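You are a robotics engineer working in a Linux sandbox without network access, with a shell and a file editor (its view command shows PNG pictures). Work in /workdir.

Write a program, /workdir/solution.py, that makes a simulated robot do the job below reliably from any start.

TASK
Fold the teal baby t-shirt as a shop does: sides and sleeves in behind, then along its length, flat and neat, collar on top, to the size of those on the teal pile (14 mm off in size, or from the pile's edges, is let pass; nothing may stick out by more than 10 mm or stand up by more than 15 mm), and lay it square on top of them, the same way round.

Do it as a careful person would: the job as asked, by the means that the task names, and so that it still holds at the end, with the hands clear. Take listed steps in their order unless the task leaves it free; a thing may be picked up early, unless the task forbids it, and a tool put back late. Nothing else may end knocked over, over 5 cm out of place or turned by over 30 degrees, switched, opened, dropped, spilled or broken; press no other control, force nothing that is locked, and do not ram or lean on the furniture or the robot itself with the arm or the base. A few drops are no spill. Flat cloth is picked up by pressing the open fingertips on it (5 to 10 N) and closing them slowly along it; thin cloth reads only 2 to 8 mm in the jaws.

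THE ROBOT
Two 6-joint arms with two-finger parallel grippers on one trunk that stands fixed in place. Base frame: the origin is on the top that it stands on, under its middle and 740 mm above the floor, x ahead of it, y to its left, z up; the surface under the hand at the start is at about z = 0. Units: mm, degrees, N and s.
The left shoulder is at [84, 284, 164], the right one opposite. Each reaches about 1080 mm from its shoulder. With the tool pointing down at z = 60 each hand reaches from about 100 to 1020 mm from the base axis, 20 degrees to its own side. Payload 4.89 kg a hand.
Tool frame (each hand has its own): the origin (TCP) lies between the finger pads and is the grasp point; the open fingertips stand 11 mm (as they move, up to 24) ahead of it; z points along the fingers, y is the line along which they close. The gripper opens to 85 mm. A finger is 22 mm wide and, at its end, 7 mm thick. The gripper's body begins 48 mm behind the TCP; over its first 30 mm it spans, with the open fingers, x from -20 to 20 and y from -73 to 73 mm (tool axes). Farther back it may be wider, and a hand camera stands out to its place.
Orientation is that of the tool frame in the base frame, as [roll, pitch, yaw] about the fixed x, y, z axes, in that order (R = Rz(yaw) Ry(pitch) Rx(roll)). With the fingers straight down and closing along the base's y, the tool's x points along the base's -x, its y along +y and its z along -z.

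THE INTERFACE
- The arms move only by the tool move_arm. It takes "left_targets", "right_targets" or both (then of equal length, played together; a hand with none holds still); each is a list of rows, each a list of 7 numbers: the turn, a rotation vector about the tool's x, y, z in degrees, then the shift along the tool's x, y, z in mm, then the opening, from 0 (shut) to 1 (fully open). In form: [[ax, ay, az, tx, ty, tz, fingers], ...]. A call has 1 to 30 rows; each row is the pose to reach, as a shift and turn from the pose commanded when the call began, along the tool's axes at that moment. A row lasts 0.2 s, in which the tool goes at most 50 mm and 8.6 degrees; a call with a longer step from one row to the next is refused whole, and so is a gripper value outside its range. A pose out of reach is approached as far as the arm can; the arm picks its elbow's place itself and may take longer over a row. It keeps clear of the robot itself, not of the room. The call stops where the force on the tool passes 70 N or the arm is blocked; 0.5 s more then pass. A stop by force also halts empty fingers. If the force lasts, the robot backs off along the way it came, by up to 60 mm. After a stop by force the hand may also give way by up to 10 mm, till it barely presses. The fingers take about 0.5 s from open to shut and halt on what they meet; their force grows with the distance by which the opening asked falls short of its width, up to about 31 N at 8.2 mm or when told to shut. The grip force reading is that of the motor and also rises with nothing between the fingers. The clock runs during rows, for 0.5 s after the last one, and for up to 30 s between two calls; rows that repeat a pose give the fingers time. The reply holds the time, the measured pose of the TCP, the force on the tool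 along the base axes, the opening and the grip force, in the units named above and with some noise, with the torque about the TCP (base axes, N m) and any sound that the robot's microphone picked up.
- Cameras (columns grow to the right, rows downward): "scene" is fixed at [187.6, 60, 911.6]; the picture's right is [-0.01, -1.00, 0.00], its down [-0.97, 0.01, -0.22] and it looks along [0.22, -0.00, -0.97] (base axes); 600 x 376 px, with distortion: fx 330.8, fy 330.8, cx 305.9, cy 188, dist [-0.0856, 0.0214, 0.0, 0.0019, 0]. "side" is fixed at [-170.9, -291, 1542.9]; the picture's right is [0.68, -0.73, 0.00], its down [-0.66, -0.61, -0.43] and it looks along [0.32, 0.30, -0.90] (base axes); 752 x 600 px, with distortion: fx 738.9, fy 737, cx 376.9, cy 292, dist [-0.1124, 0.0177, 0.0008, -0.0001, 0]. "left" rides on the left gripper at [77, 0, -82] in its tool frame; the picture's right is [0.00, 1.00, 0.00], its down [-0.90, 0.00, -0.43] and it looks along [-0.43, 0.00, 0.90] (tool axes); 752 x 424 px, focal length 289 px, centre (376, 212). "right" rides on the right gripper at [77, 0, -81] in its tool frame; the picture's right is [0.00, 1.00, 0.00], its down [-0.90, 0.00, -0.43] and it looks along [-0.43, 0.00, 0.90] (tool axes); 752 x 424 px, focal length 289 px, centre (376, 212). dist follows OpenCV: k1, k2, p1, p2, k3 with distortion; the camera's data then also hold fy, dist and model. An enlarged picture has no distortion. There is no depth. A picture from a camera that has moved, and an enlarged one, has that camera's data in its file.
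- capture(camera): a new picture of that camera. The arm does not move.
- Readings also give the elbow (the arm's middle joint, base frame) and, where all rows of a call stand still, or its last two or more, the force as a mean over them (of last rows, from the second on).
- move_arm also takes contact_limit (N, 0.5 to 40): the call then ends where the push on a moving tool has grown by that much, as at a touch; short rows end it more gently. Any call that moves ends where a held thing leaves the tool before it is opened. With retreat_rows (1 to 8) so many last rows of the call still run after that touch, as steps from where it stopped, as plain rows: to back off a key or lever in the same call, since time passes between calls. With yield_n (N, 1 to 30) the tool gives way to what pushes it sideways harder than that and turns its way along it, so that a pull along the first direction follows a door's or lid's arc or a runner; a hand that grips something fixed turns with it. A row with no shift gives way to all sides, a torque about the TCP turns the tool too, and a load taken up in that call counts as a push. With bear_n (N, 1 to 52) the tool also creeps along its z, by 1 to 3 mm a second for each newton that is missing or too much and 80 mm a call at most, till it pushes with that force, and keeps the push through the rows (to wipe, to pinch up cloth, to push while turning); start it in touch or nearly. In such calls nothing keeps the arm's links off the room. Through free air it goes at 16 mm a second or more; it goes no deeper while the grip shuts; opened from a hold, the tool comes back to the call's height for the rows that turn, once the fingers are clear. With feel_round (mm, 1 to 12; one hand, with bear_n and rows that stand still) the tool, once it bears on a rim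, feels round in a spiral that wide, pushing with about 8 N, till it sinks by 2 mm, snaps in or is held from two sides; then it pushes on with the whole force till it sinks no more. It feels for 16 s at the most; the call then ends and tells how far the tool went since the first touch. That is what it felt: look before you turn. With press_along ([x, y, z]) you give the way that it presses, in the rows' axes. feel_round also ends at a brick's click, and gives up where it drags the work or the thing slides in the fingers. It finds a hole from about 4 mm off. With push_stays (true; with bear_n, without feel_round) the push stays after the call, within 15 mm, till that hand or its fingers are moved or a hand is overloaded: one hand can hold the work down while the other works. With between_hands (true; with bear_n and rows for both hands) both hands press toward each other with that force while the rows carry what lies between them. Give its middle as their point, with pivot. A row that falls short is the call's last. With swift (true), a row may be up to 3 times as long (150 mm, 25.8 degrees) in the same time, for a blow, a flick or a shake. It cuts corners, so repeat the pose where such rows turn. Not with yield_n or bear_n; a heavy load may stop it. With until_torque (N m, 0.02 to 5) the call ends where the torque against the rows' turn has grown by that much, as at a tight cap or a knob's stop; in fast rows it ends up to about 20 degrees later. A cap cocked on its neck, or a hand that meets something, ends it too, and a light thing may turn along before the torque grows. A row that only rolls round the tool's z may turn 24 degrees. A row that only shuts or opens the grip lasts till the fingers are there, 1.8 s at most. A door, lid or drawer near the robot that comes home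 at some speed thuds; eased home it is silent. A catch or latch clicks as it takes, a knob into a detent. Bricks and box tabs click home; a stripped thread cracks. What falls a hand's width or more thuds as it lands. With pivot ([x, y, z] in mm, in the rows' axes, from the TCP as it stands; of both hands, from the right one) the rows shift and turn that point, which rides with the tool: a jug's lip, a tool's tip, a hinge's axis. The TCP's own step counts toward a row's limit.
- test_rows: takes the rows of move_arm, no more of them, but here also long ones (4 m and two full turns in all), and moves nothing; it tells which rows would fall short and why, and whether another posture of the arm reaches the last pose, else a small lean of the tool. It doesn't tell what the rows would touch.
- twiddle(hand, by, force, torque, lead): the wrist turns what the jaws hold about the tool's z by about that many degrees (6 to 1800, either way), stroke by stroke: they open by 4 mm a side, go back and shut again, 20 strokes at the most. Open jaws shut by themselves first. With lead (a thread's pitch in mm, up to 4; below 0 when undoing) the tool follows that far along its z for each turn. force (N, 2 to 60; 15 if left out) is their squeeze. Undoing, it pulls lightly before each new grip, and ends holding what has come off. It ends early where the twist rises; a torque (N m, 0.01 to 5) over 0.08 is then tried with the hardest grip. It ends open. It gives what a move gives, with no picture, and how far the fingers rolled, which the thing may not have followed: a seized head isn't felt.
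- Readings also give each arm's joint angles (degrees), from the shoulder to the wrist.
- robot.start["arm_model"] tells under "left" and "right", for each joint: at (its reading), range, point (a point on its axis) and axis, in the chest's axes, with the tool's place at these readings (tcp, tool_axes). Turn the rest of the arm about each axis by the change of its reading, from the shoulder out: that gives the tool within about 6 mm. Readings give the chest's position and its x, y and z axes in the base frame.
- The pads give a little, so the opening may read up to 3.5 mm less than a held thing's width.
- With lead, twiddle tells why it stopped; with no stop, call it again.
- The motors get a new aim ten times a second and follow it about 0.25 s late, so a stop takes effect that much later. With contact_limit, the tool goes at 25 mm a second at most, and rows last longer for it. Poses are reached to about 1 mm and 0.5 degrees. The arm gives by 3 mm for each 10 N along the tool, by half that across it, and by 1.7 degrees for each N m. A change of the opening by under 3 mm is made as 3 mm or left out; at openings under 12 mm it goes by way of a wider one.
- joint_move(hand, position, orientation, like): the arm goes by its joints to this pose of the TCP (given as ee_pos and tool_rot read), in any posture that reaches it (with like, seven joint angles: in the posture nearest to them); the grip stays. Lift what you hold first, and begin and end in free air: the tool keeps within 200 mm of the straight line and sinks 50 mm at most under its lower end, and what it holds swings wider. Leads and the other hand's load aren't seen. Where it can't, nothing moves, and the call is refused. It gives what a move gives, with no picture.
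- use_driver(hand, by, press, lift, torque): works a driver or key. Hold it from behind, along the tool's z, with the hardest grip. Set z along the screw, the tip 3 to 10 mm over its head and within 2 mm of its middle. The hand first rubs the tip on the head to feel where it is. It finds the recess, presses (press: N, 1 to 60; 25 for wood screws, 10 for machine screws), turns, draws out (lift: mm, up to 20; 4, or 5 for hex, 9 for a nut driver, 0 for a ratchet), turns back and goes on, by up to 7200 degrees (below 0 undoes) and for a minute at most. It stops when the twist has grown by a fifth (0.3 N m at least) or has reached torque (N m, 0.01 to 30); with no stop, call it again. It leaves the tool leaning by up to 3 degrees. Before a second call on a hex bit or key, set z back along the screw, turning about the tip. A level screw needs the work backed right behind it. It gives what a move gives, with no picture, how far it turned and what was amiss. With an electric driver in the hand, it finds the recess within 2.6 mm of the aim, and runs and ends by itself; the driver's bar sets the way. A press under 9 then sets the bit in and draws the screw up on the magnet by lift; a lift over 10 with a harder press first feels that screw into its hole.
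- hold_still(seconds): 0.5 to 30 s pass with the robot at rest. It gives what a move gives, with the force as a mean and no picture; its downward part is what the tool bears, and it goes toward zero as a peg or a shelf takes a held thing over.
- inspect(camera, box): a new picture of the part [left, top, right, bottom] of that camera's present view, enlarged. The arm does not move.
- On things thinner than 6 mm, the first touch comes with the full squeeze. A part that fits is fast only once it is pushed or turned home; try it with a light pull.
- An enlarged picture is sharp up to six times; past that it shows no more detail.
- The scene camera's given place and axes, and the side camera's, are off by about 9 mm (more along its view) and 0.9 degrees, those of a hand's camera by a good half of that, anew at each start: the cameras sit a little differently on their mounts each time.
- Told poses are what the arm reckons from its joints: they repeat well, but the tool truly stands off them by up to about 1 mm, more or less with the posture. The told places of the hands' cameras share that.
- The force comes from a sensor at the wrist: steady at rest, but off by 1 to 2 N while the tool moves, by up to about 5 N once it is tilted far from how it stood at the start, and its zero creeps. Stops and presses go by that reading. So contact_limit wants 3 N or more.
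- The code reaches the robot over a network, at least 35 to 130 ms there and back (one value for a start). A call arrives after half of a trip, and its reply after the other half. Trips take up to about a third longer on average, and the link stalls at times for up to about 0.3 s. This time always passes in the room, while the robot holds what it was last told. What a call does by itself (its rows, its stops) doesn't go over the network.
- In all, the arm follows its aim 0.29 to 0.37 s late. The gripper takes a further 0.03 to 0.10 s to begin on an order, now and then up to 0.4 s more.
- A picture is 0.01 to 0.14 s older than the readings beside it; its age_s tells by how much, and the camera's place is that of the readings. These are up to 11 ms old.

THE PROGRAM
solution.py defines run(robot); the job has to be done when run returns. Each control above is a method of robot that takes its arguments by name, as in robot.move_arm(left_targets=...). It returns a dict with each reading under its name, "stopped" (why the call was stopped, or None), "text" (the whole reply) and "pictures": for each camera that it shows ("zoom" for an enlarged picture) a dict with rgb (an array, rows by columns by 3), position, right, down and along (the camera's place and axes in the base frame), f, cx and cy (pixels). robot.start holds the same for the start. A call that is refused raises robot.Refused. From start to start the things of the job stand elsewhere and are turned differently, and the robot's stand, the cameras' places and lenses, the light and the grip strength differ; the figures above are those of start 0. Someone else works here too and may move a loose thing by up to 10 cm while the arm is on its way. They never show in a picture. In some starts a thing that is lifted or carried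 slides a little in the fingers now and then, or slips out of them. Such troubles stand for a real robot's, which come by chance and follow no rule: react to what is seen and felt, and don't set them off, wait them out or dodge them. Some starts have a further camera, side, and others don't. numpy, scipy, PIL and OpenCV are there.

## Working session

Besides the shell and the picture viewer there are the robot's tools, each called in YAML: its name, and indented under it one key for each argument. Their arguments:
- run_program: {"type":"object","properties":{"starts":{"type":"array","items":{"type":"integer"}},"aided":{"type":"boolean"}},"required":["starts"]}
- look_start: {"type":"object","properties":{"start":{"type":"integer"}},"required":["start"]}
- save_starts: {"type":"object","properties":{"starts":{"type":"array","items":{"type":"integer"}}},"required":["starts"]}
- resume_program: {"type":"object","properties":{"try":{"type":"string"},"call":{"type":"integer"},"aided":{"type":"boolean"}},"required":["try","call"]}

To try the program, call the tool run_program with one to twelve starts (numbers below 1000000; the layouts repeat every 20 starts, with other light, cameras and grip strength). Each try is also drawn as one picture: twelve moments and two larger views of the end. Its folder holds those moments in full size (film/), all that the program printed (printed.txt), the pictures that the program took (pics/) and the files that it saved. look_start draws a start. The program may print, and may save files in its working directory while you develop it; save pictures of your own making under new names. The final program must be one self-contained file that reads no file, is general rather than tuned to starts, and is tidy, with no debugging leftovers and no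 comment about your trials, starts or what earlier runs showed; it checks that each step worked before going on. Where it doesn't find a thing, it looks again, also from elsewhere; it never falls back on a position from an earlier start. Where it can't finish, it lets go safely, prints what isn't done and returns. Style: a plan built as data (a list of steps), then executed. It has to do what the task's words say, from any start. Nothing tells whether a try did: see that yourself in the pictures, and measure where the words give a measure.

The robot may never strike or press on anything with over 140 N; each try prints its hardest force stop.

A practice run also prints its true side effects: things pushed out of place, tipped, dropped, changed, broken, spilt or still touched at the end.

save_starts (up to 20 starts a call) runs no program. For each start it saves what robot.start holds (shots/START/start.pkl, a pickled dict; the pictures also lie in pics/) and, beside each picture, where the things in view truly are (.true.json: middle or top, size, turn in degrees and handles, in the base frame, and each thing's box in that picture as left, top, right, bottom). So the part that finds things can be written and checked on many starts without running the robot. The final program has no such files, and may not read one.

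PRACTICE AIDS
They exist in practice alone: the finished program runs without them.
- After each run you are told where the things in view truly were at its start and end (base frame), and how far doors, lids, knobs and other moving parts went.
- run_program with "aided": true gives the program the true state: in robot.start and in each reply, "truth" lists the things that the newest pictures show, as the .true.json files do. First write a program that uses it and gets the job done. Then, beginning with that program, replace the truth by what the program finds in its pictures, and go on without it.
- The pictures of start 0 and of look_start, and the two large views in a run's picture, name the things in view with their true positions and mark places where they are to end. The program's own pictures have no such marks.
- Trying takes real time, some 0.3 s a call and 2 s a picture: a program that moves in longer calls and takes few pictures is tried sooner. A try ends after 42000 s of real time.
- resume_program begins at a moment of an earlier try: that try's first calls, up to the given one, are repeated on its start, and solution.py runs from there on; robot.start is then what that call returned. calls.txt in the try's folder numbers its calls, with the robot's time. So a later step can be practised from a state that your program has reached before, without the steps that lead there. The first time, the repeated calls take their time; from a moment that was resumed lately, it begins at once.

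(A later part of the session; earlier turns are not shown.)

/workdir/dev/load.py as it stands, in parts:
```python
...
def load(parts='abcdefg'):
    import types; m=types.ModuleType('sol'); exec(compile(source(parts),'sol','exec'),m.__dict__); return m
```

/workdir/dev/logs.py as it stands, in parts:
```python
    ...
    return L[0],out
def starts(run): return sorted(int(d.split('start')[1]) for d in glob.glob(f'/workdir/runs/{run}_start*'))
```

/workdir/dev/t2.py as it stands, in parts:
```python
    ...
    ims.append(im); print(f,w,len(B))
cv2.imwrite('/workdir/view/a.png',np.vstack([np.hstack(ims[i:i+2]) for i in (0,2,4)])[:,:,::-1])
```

run_program:
  starts: [20,21,23,24,25,29,30,31,32,34,37,39]
  aided: true

```text
start 20: the program ran to its end; ended at 117 s after 73 calls; force stops 0; side effects: none; picture: runs/008_start20/film.png
truly, at the start (base frame, mm): teal baby t-shirt middle [295.0, 38.0, 2.0], its own corners (two of the hem, then the upper outer ends) [[103.0, -84.0, 2.0], [123.0, 185.0, 5.0], [397.0, 240.0, 3.0], [367.0, -177.0, 3.0]], the middle of its top edge [455.0, 26.0, 2.0], 100% lying open; folded teal baby t-shirt middle [273.0, -330.0, 30.0], turned -117.0 degrees; folded teal baby t-shirt middle [271.0, -327.0, 10.0], turned -120.0 degrees; parcel tape middle [567.0, 460.0, 24.0], turned -86.0 degrees
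truly, at the end (base frame, mm): teal baby t-shirt middle [365.0, 57.0, 7.0], its own corners (two of the hem, then the upper outer ends) [[200.0, 24.0, 10.0], [184.0, 91.0, 16.0], [436.0, -4.0, 9.0], [453.0, 101.0, 21.0]], the middle of its top edge [520.0, 71.0, 3.0], 51% lying open; folded teal baby t-shirt middle [273.0, -330.0, 30.0], turned -117.0 degrees; folded teal baby t-shirt middle [271.0, -327.0, 10.0], turned -120.0 degrees; parcel middle [562.0, -490.0, 50.0], turned -86.0 degrees
The hands did not come clear: stopped in row 2 (left hand): the arm was blocked (hand on the other arm); the commanded pose is now the measured one
Stopped: stopped in row 2 (left hand): the arm was blocked (hand on the other arm); the commanded pose is now the measured one. Not done: fold the shirt along its length; turn it the same way round as the pile; lay it square on the pile; take the hands clear.

start 21: the program ran to its end; ended at 120 s after 75 calls; force stops 0; side effects: none; picture: runs/008_start21/film.png
truly, at the start (base frame, mm): teal baby t-shirt middle [316.0, 100.0, 2.0], its own corners (two of the hem, then the upper outer ends) [[206.0, -97.0, 2.0], [95.0, 148.0, 5.0], [310.0, 327.0, 3.0], [482.0, -54.0, 3.0]], the middle of its top edge [463.0, 167.0, 2.0], 100% lying open; ribbon spool middle [563.0, 332.0, 573.0], turned -80.0 degrees; twine ball middle [551.0, -121.0, 597.0], turned -95.0 degrees; twine ball middle [548.0, -213.0, 597.0], turned -92.0 degrees; twine ball middle [548.0, -24.0, 597.0], turned -87.0 degrees; ribbon spool middle [564.0, 213.0, 573.0], turned -100.0 degrees; ribbon spool middle [561.0, 86.0, 573.0], turned -83.0 degrees; parcel tape middle [567.0, 460.0, 24.0], turned -86.0 degrees; folded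 teal baby t-shirt middle [297.0, -384.0, 30.0], turned -71.0 degrees; folded teal baby t-shirt middle [293.0, -376.0, 10.0], turned -74.0 degrees
truly, at the end (base frame, mm): teal baby t-shirt middle [368.0, 51.0, 7.0], its own corners (two of the hem, then the upper outer ends) [[195.0, 18.0, 11.0], [186.0, 103.0, 12.0], [439.0, -9.0, 9.0], [450.0, 94.0, 16.0]], the middle of its top edge [525.0, 63.0, 2.0], 54% lying open; folded teal baby t-shirt middle [297.0, -384.0, 30.0], turned -71.0 degrees; folded teal baby t-shirt middle [293.0, -376.0, 10.0], turned -74.0 degrees; parcel middle [562.0, -490.0, 50.0], turned -86.0 degrees
The hands did not come clear: stopped in row 2 (left hand): the arm was blocked (hand on the other arm); the commanded pose is now the measured one
The hands did not come clear: stopped in row 2 (left hand): the arm was blocked (hand on the other arm); the commanded pose is now the measured one
Stopped: stopped in row 2 (left hand): the arm was blocked (hand on the other arm); the commanded pose is now the measured one. Not done: fold the shirt along its length; turn it the same way round as the pile; lay it square on the pile; take the hands clear.

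start 23: the program ran to its end; ended at 117 s after 75 calls; force stops 0; side effects: none; picture: runs/008_start23/film.png
truly, at the start (base frame, mm): teal baby t-shirt middle [402.0, 82.0, 2.0], its own corners (two of the hem, then the upper outer ends) [[190.0, 4.0, 2.0], [266.0, 262.0, 5.0], [546.0, 257.0, 3.0], [427.0, -144.0, 3.0]], the middle of its top edge [557.0, 36.0, 2.0], 100% lying open; twine ball middle [650.0, -122.0, 597.0], turned -95.0 degrees; parcel tape middle [667.0, 460.0, 24.0], turned -86.0 degrees; twine ball middle [648.0, -24.0, 597.0], turned -87.0 degrees; twine ball middle [648.0, -214.0, 597.0], turned -92.0 degrees; folded teal baby t-shirt middle [366.0, -380.0, 30.0], turned -118.0 degrees; folded teal baby t-shirt middle [364.0, -377.0, 10.0], turned -120.0 degrees
truly, at the end (base frame, mm): teal baby t-shirt middle [363.0, 62.0, 7.0], its own corners (two of the hem, then the upper outer ends) [[192.0, 4.0, 16.0], [183.0, 83.0, 17.0], [431.0, 32.0, 8.0], [442.0, 114.0, 13.0]], the middle of its top edge [521.0, 83.0, 2.0], 55% lying open; folded teal baby t-shirt middle [366.0, -380.0, 30.0], turned -118.0 degrees; folded teal baby t-shirt middle [364.0, -377.0, 10.0], turned -120.0 degrees
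The hands did not come clear: stopped in row 2 (left hand): the arm was blocked (hand on the other arm); the commanded pose is now the measured one
The hands did not come clear: stopped in row 2 (left hand): the arm was blocked (hand on the other arm); the commanded pose is now the measured one
Stopped: the left hand cannot reach its place. Not done: fold the shirt along its length; turn it the same way round as the pile; lay it square on the pile; take the hands clear.

start 24: the program ran to its end; ended at 99 s after 59 calls; force stops 0; side effects: none; picture: runs/008_start24/film.png
truly, at the start (base frame, mm): teal baby t-shirt middle [242.0, 160.0, 2.0], its own corners (two of the hem, then the upper outer ends) [[80.0, 2.0, 2.0], [43.0, 269.0, 5.0], [300.0, 380.0, 3.0], [357.0, -35.0, 3.0]], the middle of its top edge [401.0, 182.0, 2.0], 100% lying open; parcel tape middle [517.0, 510.0, 24.0], turned -86.0 degrees; twine ball middle [498.0, 26.0, 597.0], turned -87.0 degrees; ribbon spool middle [511.0, 136.0, 573.0], turned -83.0 degrees; twine ball middle [501.0, -72.0, 597.0], turned -95.0 degrees; twine ball middle [498.0, -163.0, 597.0], turned -92.0 degrees; folded teal baby t-shirt middle [287.0, -335.0, 30.0], turned -91.0 degrees; folded teal baby t-shirt middle [284.0, -334.0, 10.0], turned -94.0 degrees
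truly, at the end (base frame, mm): teal baby t-shirt middle [333.0, 54.0, 15.0], its own corners (two of the hem, then the upper outer ends) [[191.0, 17.0, 12.0], [185.0, 92.0, 15.0], [376.0, 5.0, 30.0], [335.0, 69.0, 15.0]], the middle of its top edge [409.0, 76.0, 26.0], 38% lying open; folded teal baby t-shirt middle [287.0, -335.0, 30.0], turned -91.0 degrees; folded teal baby t-shirt middle [284.0, -334.0, 10.0], turned -94.0 degrees; parcel middle [512.0, -440.0, 50.0], turned -86.0 degrees
The hands did not come clear: stopped in row 2 (left hand): the arm was blocked (hand on the other arm); the commanded pose is now the measured one
Stopped: the shirt does not lie in a straight strip. Not done: fold the shirt along its length; turn it the same way round as the pile; lay it square on the pile; take the hands clear.

start 25: the program ran to its end; ended at 106 s after 66 calls; force stops 0; side effects: none; picture: runs/008_start25/film.png
truly, at the start (base frame, mm): teal baby t-shirt middle [342.0, 92.0, 2.0], its own corners (two of the hem, then the upper outer ends) [[200.0, -84.0, 2.0], [133.0, 177.0, 5.0], [376.0, 316.0, 3.0], [479.0, -89.0, 3.0]], the middle of its top edge [498.0, 132.0, 2.0], 100% lying open; ribbon spool middle [564.0, 213.0, 573.0], turned -100.0 degrees; ribbon spool middle [563.0, 332.0, 573.0], turned -80.0 degrees; twine ball middle [550.0, -122.0, 597.0], turned -95.0 degrees; twine ball middle [548.0, -24.0, 597.0], turned -87.0 degrees; ribbon spool middle [561.0, 86.0, 573.0], turned -83.0 degrees; twine ball middle [548.0, -214.0, 597.0], turned -92.0 degrees; folded teal baby t-shirt middle [252.0, -332.0, 30.0], turned -81.0 degrees; parcel tape middle [567.0, 460.0, 24.0], turned -86.0 degrees; folded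 teal baby t-shirt middle [250.0, -325.0, 10.0], turned -84.0 degrees
truly, at the end (base frame, mm): teal baby t-shirt middle [361.0, 60.0, 7.0], its own corners (two of the hem, then the upper outer ends) [[195.0, 30.0, 10.0], [178.0, 100.0, 17.0], [421.0, 13.0, 9.0], [451.0, 112.0, 17.0]], the middle of its top edge [518.0, 74.0, 2.0], 52% lying open; folded teal baby t-shirt middle [252.0, -332.0, 30.0], turned -81.0 degrees; folded teal baby t-shirt middle [250.0, -325.0, 10.0], turned -84.0 degrees; parcel middle [562.0, -490.0, 50.0], turned -86.0 degrees
The hands did not come clear: stopped in row 2 (left hand): the arm was blocked (hand on the other arm); the commanded pose is now the measured one
Stopped: stopped in row 1 (left hand): the arm was blocked (hand on the other arm); the commanded pose is now the measured one. Not done: fold the shirt along its length; turn it the same way round as the pile; lay it square on the pile; take the hands clear.

start 29: the program ran to its end; ended at 121 s after 75 calls; force stops 0; side effects: none; picture: runs/008_start29/film.png
truly, at the start (base frame, mm): teal baby t-shirt middle [353.0, 48.0, 2.0], its own corners (two of the hem, then the upper outer ends) [[172.0, -89.0, 2.0], [169.0, 180.0, 5.0], [438.0, 258.0, 3.0], [443.0, -160.0, 3.0]], the middle of its top edge [513.0, 50.0, 2.0], 100% lying open; parcel tape middle [567.0, 460.0, 24.0], turned -86.0 degrees; folded teal baby t-shirt middle [413.0, -284.0, 30.0], turned -64.0 degrees; folded teal baby t-shirt middle [408.0, -277.0, 10.0], turned -67.0 degrees
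truly, at the end (base frame, mm): teal baby t-shirt middle [362.0, 59.0, 7.0], its own corners (two of the hem, then the upper outer ends) [[192.0, 28.0, 11.0], [182.0, 105.0, 14.0], [427.0, 4.0, 12.0], [453.0, 112.0, 18.0]], the middle of its top edge [518.0, 75.0, 2.0], 53% lying open; folded teal baby t-shirt middle [413.0, -284.0, 30.0], turned -64.0 degrees; folded teal baby t-shirt middle [408.0, -277.0, 10.0], turned -67.0 degrees; parcel middle [562.0, -490.0, 50.0], turned -86.0 degrees
Stopped: stopped in row 1 (left hand): the arm was blocked (hand on the other arm); the commanded pose is now the measured one. Not done: fold the shirt along its length; turn it the same way round as the pile; lay it square on the pile; take the hands clear.

start 30: the program ran to its end; ended at 115 s after 67 calls; force stops 0; side effects: none; picture: runs/008_start30/film.png
truly, at the start (base frame, mm): teal baby t-shirt middle [253.0, 86.0, 2.0], its own corners (two of the hem, then the upper outer ends) [[95.0, -76.0, 2.0], [51.0, 190.0, 5.0], [305.0, 307.0, 3.0], [373.0, -106.0, 3.0]], the middle of its top edge [411.0, 112.0, 2.0], 100% lying open; parcel tape middle [567.0, 460.0, 24.0], turned -86.0 degrees; folded teal baby t-shirt middle [301.0, -342.0, 30.0], turned -113.0 degrees; folded teal baby t-shirt middle [298.0, -342.0, 10.0], turned -116.0 degrees
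truly, at the end (base frame, mm): teal baby t-shirt middle [364.0, 57.0, 6.0], its own corners (two of the hem, then the upper outer ends) [[197.0, 15.0, 10.0], [178.0, 86.0, 17.0], [436.0, 6.0, 10.0], [447.0, 110.0, 18.0]], the middle of its top edge [523.0, 76.0, 2.0], 53% lying open; folded teal baby t-shirt middle [301.0, -342.0, 30.0], turned -113.0 degrees; folded teal baby t-shirt middle [298.0, -342.0, 10.0], turned -116.0 degrees; parcel middle [562.0, -490.0, 50.0], turned -86.0 degrees
The hands did not come clear: stopped in row 2 (left hand): the arm was blocked (hand on the other arm); the commanded pose is now the measured one
Stopped: the left hand cannot reach its place. Not done: fold the shirt along its length; turn it the same way round as the pile; lay it square on the pile; take the hands clear.

start 31: the program ran to its end; ended at 128 s after 76 calls; force stops 0; side effects: none; picture: runs/008_start31/film.png
truly, at the start (base frame, mm): teal baby t-shirt middle [372.0, 94.0, 2.0], its own corners (two of the hem, then the upper outer ends) [[167.0, -3.0, 2.0], [219.0, 261.0, 5.0], [498.0, 282.0, 3.0], [417.0, -128.0, 3.0]], the middle of its top edge [529.0, 63.0, 2.0], 100% lying open; parcel tape middle [567.0, 460.0, 24.0], turned -86.0 degrees; folded teal baby t-shirt middle [189.0, -210.0, 30.0], turned -101.0 degrees; folded teal baby t-shirt middle [185.0, -214.0, 10.0], turned -103.0 degrees; ribbon spool middle [561.0, 86.0, 573.0], turned -83.0 degrees
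truly, at the end (base frame, mm): teal baby t-shirt middle [365.0, 59.0, 7.0], its own corners (two of the hem, then the upper outer ends) [[195.0, 18.0, 10.0], [181.0, 90.0, 13.0], [434.0, 18.0, 9.0], [440.0, 103.0, 16.0]], the middle of its top edge [525.0, 72.0, 2.0], 55% lying open; folded teal baby t-shirt middle [189.0, -210.0, 30.0], turned -101.0 degrees; folded teal baby t-shirt middle [185.0, -214.0, 10.0], turned -103.0 degrees
The hands did not come clear: stopped in row 2 (left hand): the arm was blocked (hand on the other arm); the commanded pose is now the measured one
Stopped: the left hand cannot reach its place. Not done: fold the shirt along its length; turn it the same way round as the pile; lay it square on the pile; take the hands clear.

start 32: the program ran to its end; ended at 125 s after 75 calls; force stops 0; side effects: none; picture: runs/008_start32/film.png
truly, at the start (base frame, mm): teal baby t-shirt middle [466.0, 134.0, 2.0], its own corners (two of the hem, then the upper outer ends) [[271.0, 17.0, 2.0], [297.0, 285.0, 5.0], [573.0, 333.0, 3.0], [533.0, -83.0, 3.0]], the middle of its top edge [626.0, 118.0, 2.0], 100% lying open; ribbon spool middle [663.0, 332.0, 573.0], turned -80.0 degrees; folded teal baby t-shirt middle [291.0, -345.0, 30.0], turned -95.0 degrees; parcel tape middle [667.0, 460.0, 24.0], turned -86.0 degrees; folded teal baby t-shirt middle [287.0, -346.0, 10.0], turned -97.0 degrees; parcel middle [662.0, -490.0, 50.0], turned -86.0 degrees
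truly, at the end (base frame, mm): teal baby t-shirt middle [366.0, 55.0, 7.0], its own corners (two of the hem, then the upper outer ends) [[197.0, 14.0, 10.0], [183.0, 91.0, 16.0], [439.0, 12.0, 16.0], [445.0, 101.0, 19.0]], the middle of its top edge [523.0, 71.0, 2.0], 53% lying open; folded teal baby t-shirt middle [291.0, -345.0, 30.0], turned -95.0 degrees; folded teal baby t-shirt middle [287.0, -346.0, 10.0], turned -97.0 degrees
Stopped: stopped in row 2 (left hand): the arm was blocked (hand on the other arm); the commanded pose is now the measured one. Not done: fold the shirt along its length; turn it the same way round as the pile; lay it square on the pile; take the hands clear.

start 34: the program ran to its end; ended at 100 s after 57 calls; force stops 0; side effects: none; picture: runs/008_start34/film.png
truly, at the start (base frame, mm): teal baby t-shirt middle [377.0, 142.0, 2.0], its own corners (two of the hem, then the upper outer ends) [[248.0, -44.0, 2.0], [162.0, 211.0, 5.0], [394.0, 368.0, 3.0], [528.0, -28.0, 3.0]], the middle of its top edge [530.0, 194.0, 2.0], 100% lying open; parcel tape middle [617.0, 510.0, 24.0], turned -86.0 degrees; folded teal baby t-shirt middle [363.0, -311.0, 30.0], turned -127.0 degrees; folded teal baby t-shirt middle [361.0, -303.0, 10.0], turned -129.0 degrees
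truly, at the end (base frame, mm): teal baby t-shirt middle [361.0, 60.0, 7.0], its own corners (two of the hem, then the upper outer ends) [[194.0, 20.0, 10.0], [186.0, 95.0, 14.0], [435.0, 2.0, 9.0], [439.0, 115.0, 21.0]], the middle of its top edge [519.0, 72.0, 2.0], 52% lying open; folded teal baby t-shirt middle [363.0, -311.0, 30.0], turned -127.0 degrees; folded teal baby t-shirt middle [361.0, -303.0, 10.0], turned -129.0 degrees; parcel middle [612.0, -440.0, 50.0], turned -86.0 degrees
Stopped: the left hand cannot reach its place. Not done: fold the shirt along its length; turn it the same way round as the pile; lay it square on the pile; take the hands clear.

start 37: the program ran to its end; ended at 124 s after 75 calls; force stops 0; side effects: none; picture: runs/008_start37/film.png
truly, at the start (base frame, mm): teal baby t-shirt middle [282.0, 28.0, 2.0], its own corners (two of the hem, then the upper outer ends) [[95.0, -100.0, 2.0], [104.0, 169.0, 5.0], [377.0, 234.0, 3.0], [362.0, -184.0, 3.0]], the middle of its top edge [442.0, 22.0, 2.0], 100% lying open; parcel tape middle [567.0, 460.0, 24.0], turned -86.0 degrees; folded teal baby t-shirt middle [320.0, -308.0, 30.0], turned -61.0 degrees; folded teal baby t-shirt middle [315.0, -304.0, 10.0], turned -64.0 degrees
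truly, at the end (base frame, mm): teal baby t-shirt middle [368.0, 61.0, 7.0], its own corners (two of the hem, then the upper outer ends) [[195.0, 18.0, 11.0], [184.0, 88.0, 13.0], [438.0, 19.0, 11.0], [449.0, 112.0, 17.0]], the middle of its top edge [525.0, 78.0, 3.0], 53% lying open; folded teal baby t-shirt middle [320.0, -308.0, 30.0], turned -61.0 degrees; folded teal baby t-shirt middle [315.0, -304.0, 10.0], turned -64.0 degrees; parcel middle [562.0, -490.0, 50.0], turned -86.0 degrees
The hands did not come clear: stopped in row 2 (left hand): the arm was blocked (hand on the other arm); the commanded pose is now the measured one
The hands did not come clear: stopped in row 2 (left hand): the arm was blocked (hand on the other arm); the commanded pose is now the measured one
Stopped: the left hand cannot reach its place. Not done: fold the shirt along its length; turn it the same way round as the pile; lay it square on the pile; take the hands clear.

start 39: the program ran to its end; ended at 124 s after 76 calls; force stops 0; side effects: none; picture: runs/008_start39/film.png
truly, at the start (base frame, mm): teal baby t-shirt middle [364.0, 76.0, 2.0], its own corners (two of the hem, then the upper outer ends) [[144.0, 25.0, 2.0], [251.0, 272.0, 5.0], [528.0, 233.0, 3.0], [362.0, -150.0, 3.0]], the middle of its top edge [512.0, 12.0, 2.0], 100% lying open; folded teal baby t-shirt middle [334.0, -258.0, 30.0], turned -91.0 degrees; folded teal baby t-shirt middle [331.0, -257.0, 10.0], turned -93.0 degrees; parcel tape middle [567.0, 460.0, 24.0], turned -86.0 degrees
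truly, at the end (base frame, mm): teal baby t-shirt middle [370.0, 59.0, 7.0], its own corners (two of the hem, then the upper outer ends) [[201.0, 21.0, 10.0], [187.0, 84.0, 17.0], [440.0, 22.0, 9.0], [448.0, 106.0, 17.0]], the middle of its top edge [528.0, 75.0, 2.0], 53% lying open; folded teal baby t-shirt middle [334.0, -258.0, 30.0], turned -91.0 degrees; folded teal baby t-shirt middle [331.0, -257.0, 10.0], turned -93.0 degrees; parcel middle [562.0, -490.0, 50.0], turned -86.0 degrees
The hands did not come clear: stopped in row 2 (left hand): the arm was blocked (hand on the other arm); the commanded pose is now the measured one
Stopped: stopped in row 1 (left hand): the arm was blocked (hand on the other arm); the commanded pose is now the measured one. Not done: fold the shirt along its length; turn it the same way round as the pile; lay it square on the pile; take the hands clear.
```

```bash
cd /workdir/runs; grep -v "^<" 008_start20/log.txt | cut -c1-210 | head -175
```

```text
start [409.9, 239.9, 336.7] [458.9, -123.8, 300.9] [{'name': 'teal baby t-shirt', 'centre': [295.0, 38.0, 2.0], 'corners': [[367.0, -177.0, 3.0], [397.0, 240.0, 3.0], [123.0, 185.0, 5.0], [103.0, -84.0, 2.0]], 
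variant 5
  -> fit (F(114.7,45.6,-3.7), 1397)
  -> find_flat_shirt F(114.7,45.6,-3.7)
[1 place_shirt] t=4.7 wall=20 rows=14 stop=None
     l [300.6, 133.1, 90.6] [-179.8, -0.2, 86.4] F [0.0, 0.3, 0.4] w 85.3 q [29.1, -6.6, 0.0, 136.8, 130.0, 90.1, -64.5]
     r [288.0, -66.1, 90.6] [-179.9, -0.1, -93.8] F [0.5, 0.3, 0.7] w 85.3 q [38.7, 0.3, 0.0, 130.5, 130.9, 90.1, -47.5]
  -> fit (F(110.4,49.1,-4.1), 1229)
[4 place_shirt] t=6.3 wall=40 rows=3 stop=None
     l [297.7, 136.0, 16.1] [179.9, 0.1, 85.8] F [-0.3, 0.0, 0.4] w 85.3 q [28.8, 4.4, 0.0, 142.9, 147.5, 90.0, -65.4]
     r [282.4, -62.9, 15.8] [180.0, -0.1, -93.8] F [0.2, 0.1, 0.6] w 85.3 q [39.6, 10.6, 0.0, 135.1, 145.6, 90.1, -46.6]
[5 place_shirt.press] t=7.8 wall=88 rows=4 stop=None
     l [297.7, 136.0, 13.3] [179.9, 0.1, 85.8] F [-0.5, 0.3, 2.7] w 85.3 q [28.8, 4.9, 0.0, 143.1, 148.2, 90.0, -65.4]
     r [282.6, -63.0, 13.6] [-179.9, 0.0, -93.9] F [0.1, -0.3, 2.6] w 85.3 q [39.6, 10.9, 0.0, 135.2, 146.2, 90.1, -46.6]
[6 place_shirt.press] t=10.1 wall=183 rows=8 stop=None
     l [345.7, 159.2, 13.1] [-179.9, 0.0, 95.7] F [-1.6, -1.3, 3.4] w 85.3 q [22.1, 7.1, 0.0, 140.4, 147.3, 90.0, -62.2]
     r [366.9, -42.3, 13.1] [179.6, 0.0, -84.4] F [-1.2, 0.4, 4.3] w 86.1 q [34.8, 18.1, 0.0, 124.6, 142.4, 89.8, -60.8]
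[7 place_shirt] t=11.3 wall=203 rows=3 stop=None
     l [345.6, 160.4, 139.5] [179.8, 0.2, 96.2] F [-0.1, -0.2, -0.3] w 85.3 q [21.9, -10.3, 0.0, 131.2, 121.2, 89.9, -61.9]
     r [367.4, -43.0, 140.2] [-179.6, 0.2, -83.9] F [0.4, 0.0, 0.3] w 85.3 q [34.9, 4.4, 0.0, 117.3, 122.1, 90.0, -61.3]
  -> fit (F(176.2,38.8,5.8), 1378)
  -> find_flat_shirt F(176.2,38.8,5.8)
  -> carry_out None
[10 true_cameras] t=17.7 wall=233 rows=25 stop=None
     l [330.8, 300.3, 211.5] [179.9, 0.2, 135.2] F [-0.5, -0.5, -0.3] w 85.3 q [-3.1, -31.5, 0.0, 132.2, 100.9, 89.9, -47.9]
     r [405.5, 4.9, 192.3] [-179.6, -12.2, 90.2] F [-0.2, -0.8, -0.2] w 85.3 q [31.9, 5.3, 0.0, 110.3, 121.7, 79.4, 122.2]
[12 true_cameras] t=21.3 wall=247 rows=14 stop=None
     l [330.1, 300.2, 210.9] [-179.7, -0.2, 134.7] F [-0.4, -0.1, 0.0] w 85.3 q [-3.1, -31.2, 0.0, 132.1, 100.6, 89.9, -48.4]
     r [408.2, 56.9, 103.5] [179.9, -12.3, 179.7] F [0.0, -0.5, 0.3] w 85.3 q [37.5, 23.5, 0.0, 96.6, 110.4, 82.4, 37.2]
[14 true_cameras] t=25.0 wall=255 rows=14 stop=None
     l [330.0, 300.2, 210.9] [179.9, 0.1, 135.2] F [-0.2, 0.4, 0.1] w 85.3 q [-3.1, -31.6, 0.0, 132.4, 101.0, 90.0, -47.9]
     r [305.0, 108.7, 193.6] [-179.9, -12.3, -89.7] F [0.6, -0.4, 1.3] w 85.3 q [54.9, 19.6, 0.0, 87.8, 97.4, 97.1, -34.8]
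  -> camera_error ([2.27, 6.7, 2.08, -0.45, 0.07, 1.79], F(177.3,37.9,7.2))
  -> fit (F(177.3,37.5,7.3), 595)
  -> fit (F(177.4,38.2,7.1), 556)
  -> fit (F(177.7,37.2,7.3), 699)
[16 true_cameras] t=30.2 wall=267 rows=19 stop=None
     l [405.1, 123.6, 192.4] [179.8, -12.4, -90.3] F [0.0, 0.8, 0.1] w 85.3 q [16.8, -7.4, 0.0, 121.9, 117.9, 78.1, 106.8]
     r [259.2, -219.4, 211.9] [179.8, -0.3, -90.4] F [0.0, -0.3, 0.3] w 85.3 q [17.1, -33.8, 0.0, 133.1, 99.0, 90.2, -72.6]
[18 true_cameras] t=33.8 wall=276 rows=14 stop=None
     l [409.1, 59.5, 103.4] [179.8, -12.2, -179.6] F [0.3, 0.9, 0.6] w 85.3 q [27.7, 13.4, 0.0, 110.5, 113.0, 84.5, 27.5]
     r [260.5, -220.4, 210.6] [179.8, 0.2, -89.9] F [0.3, -0.1, 0.0] w 85.3 q [16.4, -34.0, 0.0, 133.3, 99.2, 89.8, -73.7]
[20 true_cameras] t=37.4 wall=286 rows=14 stop=None
     l [306.0, -2.2, 193.7] [-179.7, -12.6, 89.7] F [-0.7, 0.3, -0.5] w 85.3 q [48.0, 7.2, 0.0, 103.6, 101.2, 98.2, -41.5]
     r [259.3, -220.0, 211.5] [-179.7, 0.2, -89.9] F [0.4, -0.1, -0.3] w 85.3 q [16.6, -34.5, 0.0, 133.5, 99.4, 89.9, -73.5]
  -> camera_error ([3.05, 5.32, -2.27, -0.98, 0.99, -2.38], F(175.9,48.4,3.4))
  -> fit (F(175.9,48.3,3.4), 716)
  -> fit (F(176.0,48.1,3.5), 520)
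  -> fit (F(176.1,48.3,3.5), 665)
  -> carry_out None
[22 fold_side.take] t=42.4 wall=305 rows=18 stop=None
     l [425.1, 270.8, 78.6] [-176.8, 0.1, -148.0] F [-0.5, -0.5, -0.1] w 27.3 q [0.7, -3.2, 0.0, 137.0, 135.6, 87.4, 32.7]
     r [178.3, 172.9, 77.0] [176.8, -0.1, 3.4] F [0.2, -0.2, 0.8] w 26.7 q [66.5, 25.3, 0.0, 99.7, 122.2, 91.5, -116.9]
  -> fit (F(-5.2,4.7,-0.2), 154)
  -> fit (F(7.0,-22.1,4.0), 146)
[25 fold_side.take] t=44.0 wall=321 rows=2 stop=None
     l [421.5, 273.1, 26.7] [-176.9, 0.0, -148.4] F [0.0, 0.3, 0.8] w 27.3 q [0.3, 4.3, 0.0, 141.0, 146.9, 87.4, 31.9]
     r [172.9, 163.3, 26.6] [177.0, -0.1, 7.4] F [0.7, 0.0, 1.6] w 26.7 q [66.7, 28.4, 0.0, 104.1, 130.0, 91.6, -120.6]
[26 take.press] t=45.5 wall=352 rows=4 stop=None
     l [421.3, 273.3, 24.6] [-176.8, 0.0, -148.3] F [-1.3, 0.4, 6.0] w 27.3 q [0.2, 4.7, 0.0, 141.1, 147.5, 87.3, 31.9]
     r [173.1, 163.3, 25.4] [177.0, -0.1, 7.3] F [0.0, 0.8, 5.5] w 26.7 q [66.7, 28.5, 0.0, 104.2, 130.2, 91.6, -120.6]
[27 take.press] t=47.9 wall=431 rows=9 stop=None
     l [428.2, 262.5, 25.9] [-177.0, 0.1, -148.2] F [-1.4, 1.8, 6.5] w 3.5 q [2.0, 5.9, 0.0, 139.5, 147.1, 87.5, 33.8]
     r [175.2, 150.7, 26.3] [176.9, 0.1, 7.4] F [0.0, 1.7, 5.2] w 3.5 q [65.9, 27.3, 0.0, 106.1, 130.7, 91.5, -121.4]
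  -> take {left: ([415.8, 282.61], 121.6, 31.6, (27, 3, 2)), right: ([171.62, 173.52], 97.4, 187.4, (27, 3, 2))}
[28 fold_side.fold] t=49.0 wall=488 rows=2 stop=None
     l [427.5, 239.1, 76.7] [175.9, 6.9, -159.0] F [-1.0, 0.0, -1.0] w 3.5 q [11.6, 0.8, 0.0, 134.6, 139.0, 97.2, 32.6]
     r [174.5, 141.5, 34.6] [-173.4, -0.9, 6.0] F [-0.2, 0.0, -0.8] w 3.5 q [63.7, 23.0, 0.0, 114.8, 143.9, 87.2, -122.2]
[29 fold_side.fold] t=52.5 wall=633 rows=14 stop=None
     l [424.6, -14.4, 77.2] [130.2, 0.0, 155.0] F [-2.2, -0.7, -1.5] w 23.5 q [52.9, 35.5, 0.0, 90.1, 96.6, 132.4, 39.4]
     r [176.6, 62.2, 76.2] [-129.8, 0.0, -0.6] F [-0.4, 0.4, -2.1] w 23.5 q [43.9, 22.8, 0.0, 150.3, 213.2, 56.8, -123.0]
  -> fold None
[30 side_is_in] t=56.2 wall=646 rows=15 stop=None
     l [350.6, -14.3, 212.7] [179.6, -12.4, 90.0] F [-0.4, 0.1, -1.0] w 85.3 q [45.6, 10.4, 0.0, 97.0, 98.8, 98.9, -43.8]
     r [260.4, -219.4, 211.7] [179.9, -0.2, -89.8] F [0.7, 0.1, -0.3] w 85.3 q [17.0, -33.8, 0.0, 133.0, 99.1, 90.1, -73.2]
  -> fit (F(175.3,53.0,3.7), 664)
  -> carry_out None
[32 fold_side.take] t=59.8 wall=658 rows=14 stop=None
     l [451.0, -135.8, 78.3] [177.0, -0.3, 155.4] F [-0.3, 0.8, -0.1] w 27.3 q [44.5, 33.5, 0.0, 86.5, 118.7, 92.7, 19.9]
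     r [193.9, -70.6, 79.2] [-177.0, -0.4, 3.5] F [-0.2, -0.1, 0.4] w 27.3 q [46.7, -6.6, 0.0, 140.0, 135.8, 88.1, -136.8]
  -> fit (F(11.9,-1.8,0.1), 131)
  -> fit (F(0.7,-23.5,3.9), 159)
[35 fold_side.take] t=61.3 wall=675 rows=2 stop=None
     l [462.2, -137.0, 26.3] [177.0, -0.4, 155.3] F [-0.6, 0.5, 0.2] w 27.3 q [43.9, 38.1, 0.0, 87.4, 124.2, 92.7, 19.2]
     r [198.5, -81.1, 26.5] [-176.9, 0.2, 7.9] F [0.1, -0.3, 1.0] w 27.3 q [44.4, 1.1, 0.0, 144.5, 147.3, 87.4, -143.5]
[36 take.press] t=62.7 wall=715 rows=4 stop=None
     l [462.3, -137.2, 24.6] [177.0, -0.2, 155.3] F [-2.1, 2.1, 7.4] w 27.3 q [43.9, 38.3, 0.0, 87.5, 124.6, 92.8, 19.2]
     r [198.7, -80.8, 25.3] [-176.7, 0.2, 8.0] F [-0.6, -0.8, 6.4] w 27.3 q [44.4, 1.3, 0.0, 144.7, 147.8, 87.3, -143.6]
[37 take.press] t=65.2 wall=789 rows=9 stop=None
     l [469.4, -125.5, 25.8] [177.1, 0.2, 155.8] F [-1.5, -1.6, 5.7] w 2.0 q [42.8, 37.5, 0.0, 89.0, 125.7, 92.8, 18.6]
     r [196.9, -67.9, 26.3] [-177.2, 0.0, 7.5] F [0.7, -2.0, 6.3] w 2.3 q [46.4, 2.8, 0.0, 142.9, 147.4, 87.8, -141.1]
  -> take {left: ([458.54, -146.62], -114.5, -24.5, (27, 3, 2)), right: ([199.9, -91.19], -82.4, 187.6, (27, 3, 2))}
[38 fold_side.fold] t=66.3 wall=820 rows=2 stop=None
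     l [464.3, -102.5, 74.9] [-176.5, 7.0, 165.8] F [-0.6, -0.2, -0.7] w 2.0 q [40.5, 28.4, 0.0, 98.7, 134.9, 89.9, 26.1]
     r [195.9, -58.6, 42.3] [177.2, 0.5, 6.4] F [0.6, -0.3, 0.0] w 2.3 q [50.2, 3.1, 0.0, 136.9, 137.7, 91.7, -136.2]
[39 fold_side.fold] t=70.1 wall=923 rows=14 stop=None
     l [430.8, 138.8, 81.8] [-129.9, -0.2, -147.9] F [-0.2, 0.5, -0.6] w 24.1 q [-2.2, 15.9, 0.0, 154.5, 201.2, 48.3, 42.0]
     r [192.4, 44.4, 76.2] [149.7, 0.2, -0.5] F [1.3, -0.2, 2.9] w 24.4 q [64.2, 24.1, 0.0, 100.0, 96.2, 102.2, -112.3]
  -> fold None
[40 side_is_in] t=74.5 wall=934 rows=19 stop=None
     l [351.0, -7.7, 213.3] [179.9, -12.5, 90.0] F [-0.7, 0.0, -1.0] w 85.3 q [45.0, 9.8, 0.0, 97.7, 98.7, 98.9, -44.4]
     r [259.9, -220.4, 210.4] [-180.0, 0.0, -90.0] F [0.2, -0.1, 0.4] w 85.3 q [16.7, -34.1, 0.0, 133.4, 99.4, 90.0, -73.4]
  -> fit (F(174.0,46.2,3.6), 225)
  -> carry_out None
  -> measure (F(351.8,58.8,1.3), 356.5, 149.2)
[42 halve.take] t=77.6 wall=946 rows=10 stop=None
     l [512.8, 116.7, 78.4] [-175.9, 0.0, 119.7] F [-0.2, 0.3, 0.9] w 29.9 q [18.2, 17.8, 0.0, 110.7, 125.8, 86.9, -42.2]
     r [508.0, 5.7, 79.4] [176.0, 0.1, -116.9] F [0.4, -0.4, 0.7] w 30.4 q [29.6, 25.9, 0.0, 98.6, 122.4, 86.6, -33.5]
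  -> fit (F(-1.9,-8.2,1.1), 120)
  -> fit (F(3.5,-29.2,4.3), 77)
[45 halve.take] t=79.0 wall=965 rows=2 stop=None
     l [508.4, 118.5, 28.5] [-175.9, 0.0, 120.7] F [0.3, 0.5, 1.3] w 29.9 q [18.1, 22.2, 0.0, 114.1, 133.5, 86.9, -41.2]
     r [510.2, 14.5, 28.5] [176.0, 0.1, -112.9] F [-0.2, -0.9, 0.8] w 30.4 q [30.3, 31.1, 0.0, 99.3, 128.0, 86.8, -36.9]
[46 take.press] t=80.5 wall=1009 rows=4 stop=None
     l [508.0, 118.3, 26.3] [-176.0, 0.1, 120.7] F [0.9, 0.9, 4.7] w 30.4 q [18.2, 22.3, 0.0, 114.3, 134.1, 86.9, -41.2]
     r [510.0, 14.6, 25.5] [175.9, 0.1, -112.9] F [0.0, -0.8, 7.1] w 30.4 q [30.3, 31.3, 0.0, 99.4, 128.4, 86.6, -36.9]
[47 take.press] t=83.2 wall=1105 rows=10 stop=None
     l [496.3, 114.0, 27.4] [-175.4, 1.1, 121.3] F [2.0, 11.1, 5.0] w 2.9 q [18.5, 21.2, 0.0, 116.0, 135.1, 85.7, -40.3]
     r [496.8, 18.1, 27.5] [175.7, 1.3, -113.4] F [2.4, -11.0, 7.0] w 2.9 q [30.9, 30.1, 0.0, 101.5, 130.2, 85.8, -35.8]
  -> take {left: ([518.34, 124.44], 30.8, -59.2, (30, 4, 7)), right: ([520.37, 9.82], -22.8, 67.2, (30, 4, 7))}
[48 halve.fold] t=84.2 wall=1142 rows=2 stop=None
     l [481.2, 113.1, 77.2] [-175.5, 2.4, 112.8] F [1.3, 27.8, -2.1] w 2.3 q [18.9, 14.6, 0.0, 115.8, 128.7, 85.2, -48.5]
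     r [481.0, 16.6, 77.1] [176.0, 2.7, -106.1] F [-0.6, -27.6, 2.0] w 2.9 q [31.3, 24.1, 0.0, 102.2, 125.6, 85.2, -42.8]
[49 halve.fold] t=85.0 wall=1172 rows=18 stop=stopped in row 1 (left hand): the arm was blocked (hand on the other arm); the commanded pose is now the measured one
     l [481.5, 112.8, 77.2] [-175.4, 2.5, 112.8] F [0.0, 2.7, 0.5] w 2.3 q [18.9, 14.6, 0.0, 115.7, 128.6, 85.1, -48.5]
     r [481.2, 16.2, 77.0] [175.9, 2.7, -106.1] F [-0.2, -2.3, -0.1] w 2.9 q [31.3, 24.1, 0.0, 102.2, 125.6, 85.2, -42.8]
  !! fold Trouble('stopped in row 1 (left hand): the arm was blocked (hand on the other arm); the commanded pose is now the measured one')
[50 let_go] t=86.3 wall=1202 rows=3 stop=None
     l [479.8, 114.9, 132.9] [-179.1, 2.2, 113.2] F [0.1, 18.0, -0.1] w 29.6 q [20.0, 8.7, 0.0, 113.7, 123.3, 87.8, -46.9]
     r [479.7, 13.9, 133.0] [179.5, 2.0, -106.5] F [0.1, -18.2, -0.3] w 29.6 q [32.4, 19.3, 0.0, 100.2, 120.7, 88.3, -41.1]
[51 is_halved.find_package] t=89.0 wall=1212 rows=10 stop=None
     l [260.3, -4.5, 167.8] [180.0, -14.9, 89.5] F [-0.3, 0.2, -0.3] w 85.3 q [52.9, 7.4, 0.0, 107.3, 102.7, 99.1, -36.6]
     r [261.7, -215.5, 219.0] [-179.9, -2.0, -89.3] F [0.5, -0.6, 0.7] w 85.3 q [19.5, -32.2, 0.0, 131.2, 98.6, 92.0, -71.3]
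  -> read_print None
  -> measure (F(353.9,53.9,-0.3), 339.6, 147.8)
[53 halve.take] t=91.8 wall=1225 rows=10 stop=None
     l [510.2, 107.8, 79.5] [-176.1, -0.1, 118.0] F [-0.2, 0.9, 0.3] w 29.9 q [19.3, 18.1, 0.0, 110.1, 125.5, 87.2, -42.7]
     r [507.0, -3.1, 78.3] [176.2, -0.2, -118.9] F [0.2, -0.4, 0.3] w 29.9 q [29.1, 25.3, 0.0, 99.7, 122.8, 86.9, -32.0]
  -> fit (F(4.0,-0.2,0.8), 117)
  -> fit (F(6.4,-20.0,4.0), 120)
[56 halve.take] t=93.2 wall=1246 rows=2 stop=None
     l [511.3, 114.2, 27.9] [-176.0, 0.0, 119.1] F [0.3, 1.0, 1.0] w 30.4 q [18.5, 22.7, 0.0, 113.2, 133.2, 87.1, -42.5]
     r [510.8, 13.2, 28.7] [175.5, 0.2, -114.9] F [-0.3, -1.1, 0.9] w 29.9 q [30.0, 31.0, 0.0, 99.4, 128.0, 86.2, -35.2]
[57 take.press] t=94.7 wall=1292 rows=4 stop=None
     l [511.4, 114.3, 25.6] [-175.9, -0.2, 119.0] F [-0.3, 1.0, 6.5] w 30.4 q [18.6, 23.1, 0.0, 113.2, 133.3, 87.1, -42.5]
     r [510.7, 13.4, 26.1] [175.6, 0.2, -114.9] F [-0.2, -1.5, 4.9] w 29.9 q [30.0, 31.2, 0.0, 99.6, 128.4, 86.2, -35.2]
[58 take.press] t=97.4 wall=1383 rows=10 stop=None
     l [500.2, 110.5, 27.5] [-175.2, 1.9, 119.6] F [1.3, 14.8, 5.3] w 2.9 q [18.4, 21.6, 0.0, 115.5, 135.4, 85.1, -42.2]
     r [499.0, 15.9, 27.6] [175.5, 1.8, -114.8] F [2.0, -15.2, 7.3] w 3.5 q [30.4, 29.9, 0.0, 102.0, 130.8, 85.3, -34.9]
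  -> take {left: ([521.7, 119.81], 28.9, -61.1, (30, 4, 7)), right: ([521.6, 8.16], -24.7, 65.3, (30, 4, 7))}
[59 halve.fold] t=98.2 wall=1410 rows=2 stop=None
     l [496.4, 109.9, 46.2] [-175.2, 3.6, 116.7] F [-0.2, 30.6, 6.6] w 2.9 q [18.1, 19.0, 0.0, 116.2, 134.2, 84.1, -45.4]
     r [492.7, 15.5, 48.1] [175.1, 1.2, -112.2] F [0.6, -30.0, -6.5] w 3.2 q [30.7, 27.9, 0.0, 101.1, 127.0, 85.4, -37.3]
  !! fold Trouble('the left hand cannot reach its place')
[60 let_go] t=99.1 wall=1433 rows=3 stop=stopped in row 2 (left hand): the arm was blocked (hand on the other arm); the commanded pose is now the measured one
     l [496.6, 109.9, 46.2] [-175.0, 4.2, 116.6] F [0.4, 0.5, 0.7] w 29.9 q [17.8, 18.9, 0.0, 116.5, 134.7, 83.4, -45.8]
     r [492.9, 15.7, 48.4] [174.9, 1.7, -112.2] F [0.0, -0.3, -0.3] w 30.4 q [30.5, 27.8, 0.0, 101.4, 127.5, 84.9, -37.4]
[61 is_halved.find_package] t=101.8 wall=1455 rows=10 stop=None
     l [263.7, -4.4, 171.9] [179.9, -13.1, 90.0] F [0.0, 0.4, -0.5] w 85.3 q [52.1, 6.4, 0.0, 107.8, 103.8, 98.1, -37.2]
     r [260.1, -218.9, 212.9] [-179.9, -0.6, -89.8] F [0.7, -0.1, 0.0] w 84.7 q [17.5, -33.6, 0.0, 132.9, 99.2, 90.6, -72.7]
  -> read_print None
  -> measure (F(358.8,52.8,-1.2), 338.8, 148.1)
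[63 halve.take] t=104.6 wall=1467 rows=10 stop=None
     l [510.3, 105.0, 79.1] [-176.0, -0.3, 117.0] F [0.2, 0.4, 0.3] w 30.4 q [19.6, 18.4, 0.0, 109.7, 125.1, 87.3, -43.4]
     r [505.1, -5.9, 79.0] [175.8, -0.1, -119.6] F [0.0, -0.4, 0.6] w 29.9 q [28.8, 24.8, 0.0, 100.3, 122.8, 86.5, -31.7]
  -> fit (F(2.7,-1.5,1.0), 113)
  -> fit (F(6.1,-32.4,5.5), 102)
[66 halve.take] t=106.0 wall=1488 rows=2 stop=None
     l [510.2, 111.0, 28.0] [-175.6, 0.3, 118.4] F [0.8, 1.5, 0.5] w 30.4 q [18.7, 22.7, 0.0, 113.2, 133.2, 86.6, -43.0]
     r [510.1, 10.3, 28.2] [176.0, 0.1, -114.2] F [-0.4, -1.2, 1.6] w 29.9 q [30.0, 30.7, 0.0, 100.0, 128.5, 86.7, -35.9]
[67 take.press] t=107.5 wall=1529 rows=4 stop=None
     l [510.1, 111.2, 25.9] [-175.7, 0.2, 118.3] F [-0.3, 1.0, 4.8] w 30.7 q [18.7, 23.0, 0.0, 113.2, 133.5, 86.7, -43.0]
     r [510.1, 10.0, 25.9] [176.1, 0.1, -114.2] F [1.1, -0.4, 5.2] w 29.9 q [30.0, 30.9, 0.0, 100.1, 128.8, 86.8, -35.8]
[68 take.press] t=110.3 wall=1615 rows=10 stop=None
     l [499.1, 107.9, 27.4] [-175.3, 1.7, 118.7] F [1.6, 16.2, 7.8] w 3.2 q [18.8, 21.7, 0.0, 115.3, 135.1, 85.4, -42.7]
```

```bash
cd /workdir/dev; cat > tab.py <<'EOF'
import cv2,glob,numpy as np,pickle,re
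def starts(run): return sorted(int(d.split('start')[1]) for d in glob.glob(f'/workdir/runs/{run}_start*'))
def files(run,s,pat): return sorted(glob.glob(f'/workdir/runs/{run}_start{s}/my_*{pat}.png'))
def sheet(items,size,cols,crop=None,out='/workdir/view/a.png',gamma=0.75):
    ims=[]
    for f,label in items:
        if f is None: im=np.zeros((size[1],size[0],3),np.uint8)
        else:
            im=cv2.imread(f) if isinstance(f,str) else f
            if crop: H,W=im.shape[:2]; im=im[int(crop[1]*H):int(crop[3]*H),int(crop[0]*W):int(crop[2]*W)]
            im=cv2.resize(im,size,interpolation=cv2.INTER_AREA if im.shape[1]>size[0] else cv2.INTER_CUBIC); im=(255*(im/255.)**gamma).astype(np.uint8)
        cv2.putText(im,label,(3,14),0,0.45,(0,255,255),1); ims.append(im)
    while len(ims)%cols: ims.append(np.zeros_like(ims[0]))
    cv2.imwrite(out,np.vstack([np.hstack(ims[i:i+cols]) for i in range(0,len(ims),cols)]))
def pick(run,pats,ss=None):
    out=[]
    for pat,i in pats:
        for s in ss or starts(run):
            f=files(run,s,pat); out.append((f[i] if -len(f)<=i<len(f) else None,f'{s} {pat[-18:]}'))
    return out
def calls(run,s): return pickle.load(open(f'/workdir/runs/{run}_start{s}/calls.pkl','rb'))
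EOF
python -c "
from tab import *
sheet(pick('008',[('side_is_in_left',0),('side_is_in_left',1)]),(470,290),4,crop=(0.18,0,0.82,0.7))"
```

```text
(no output)
```

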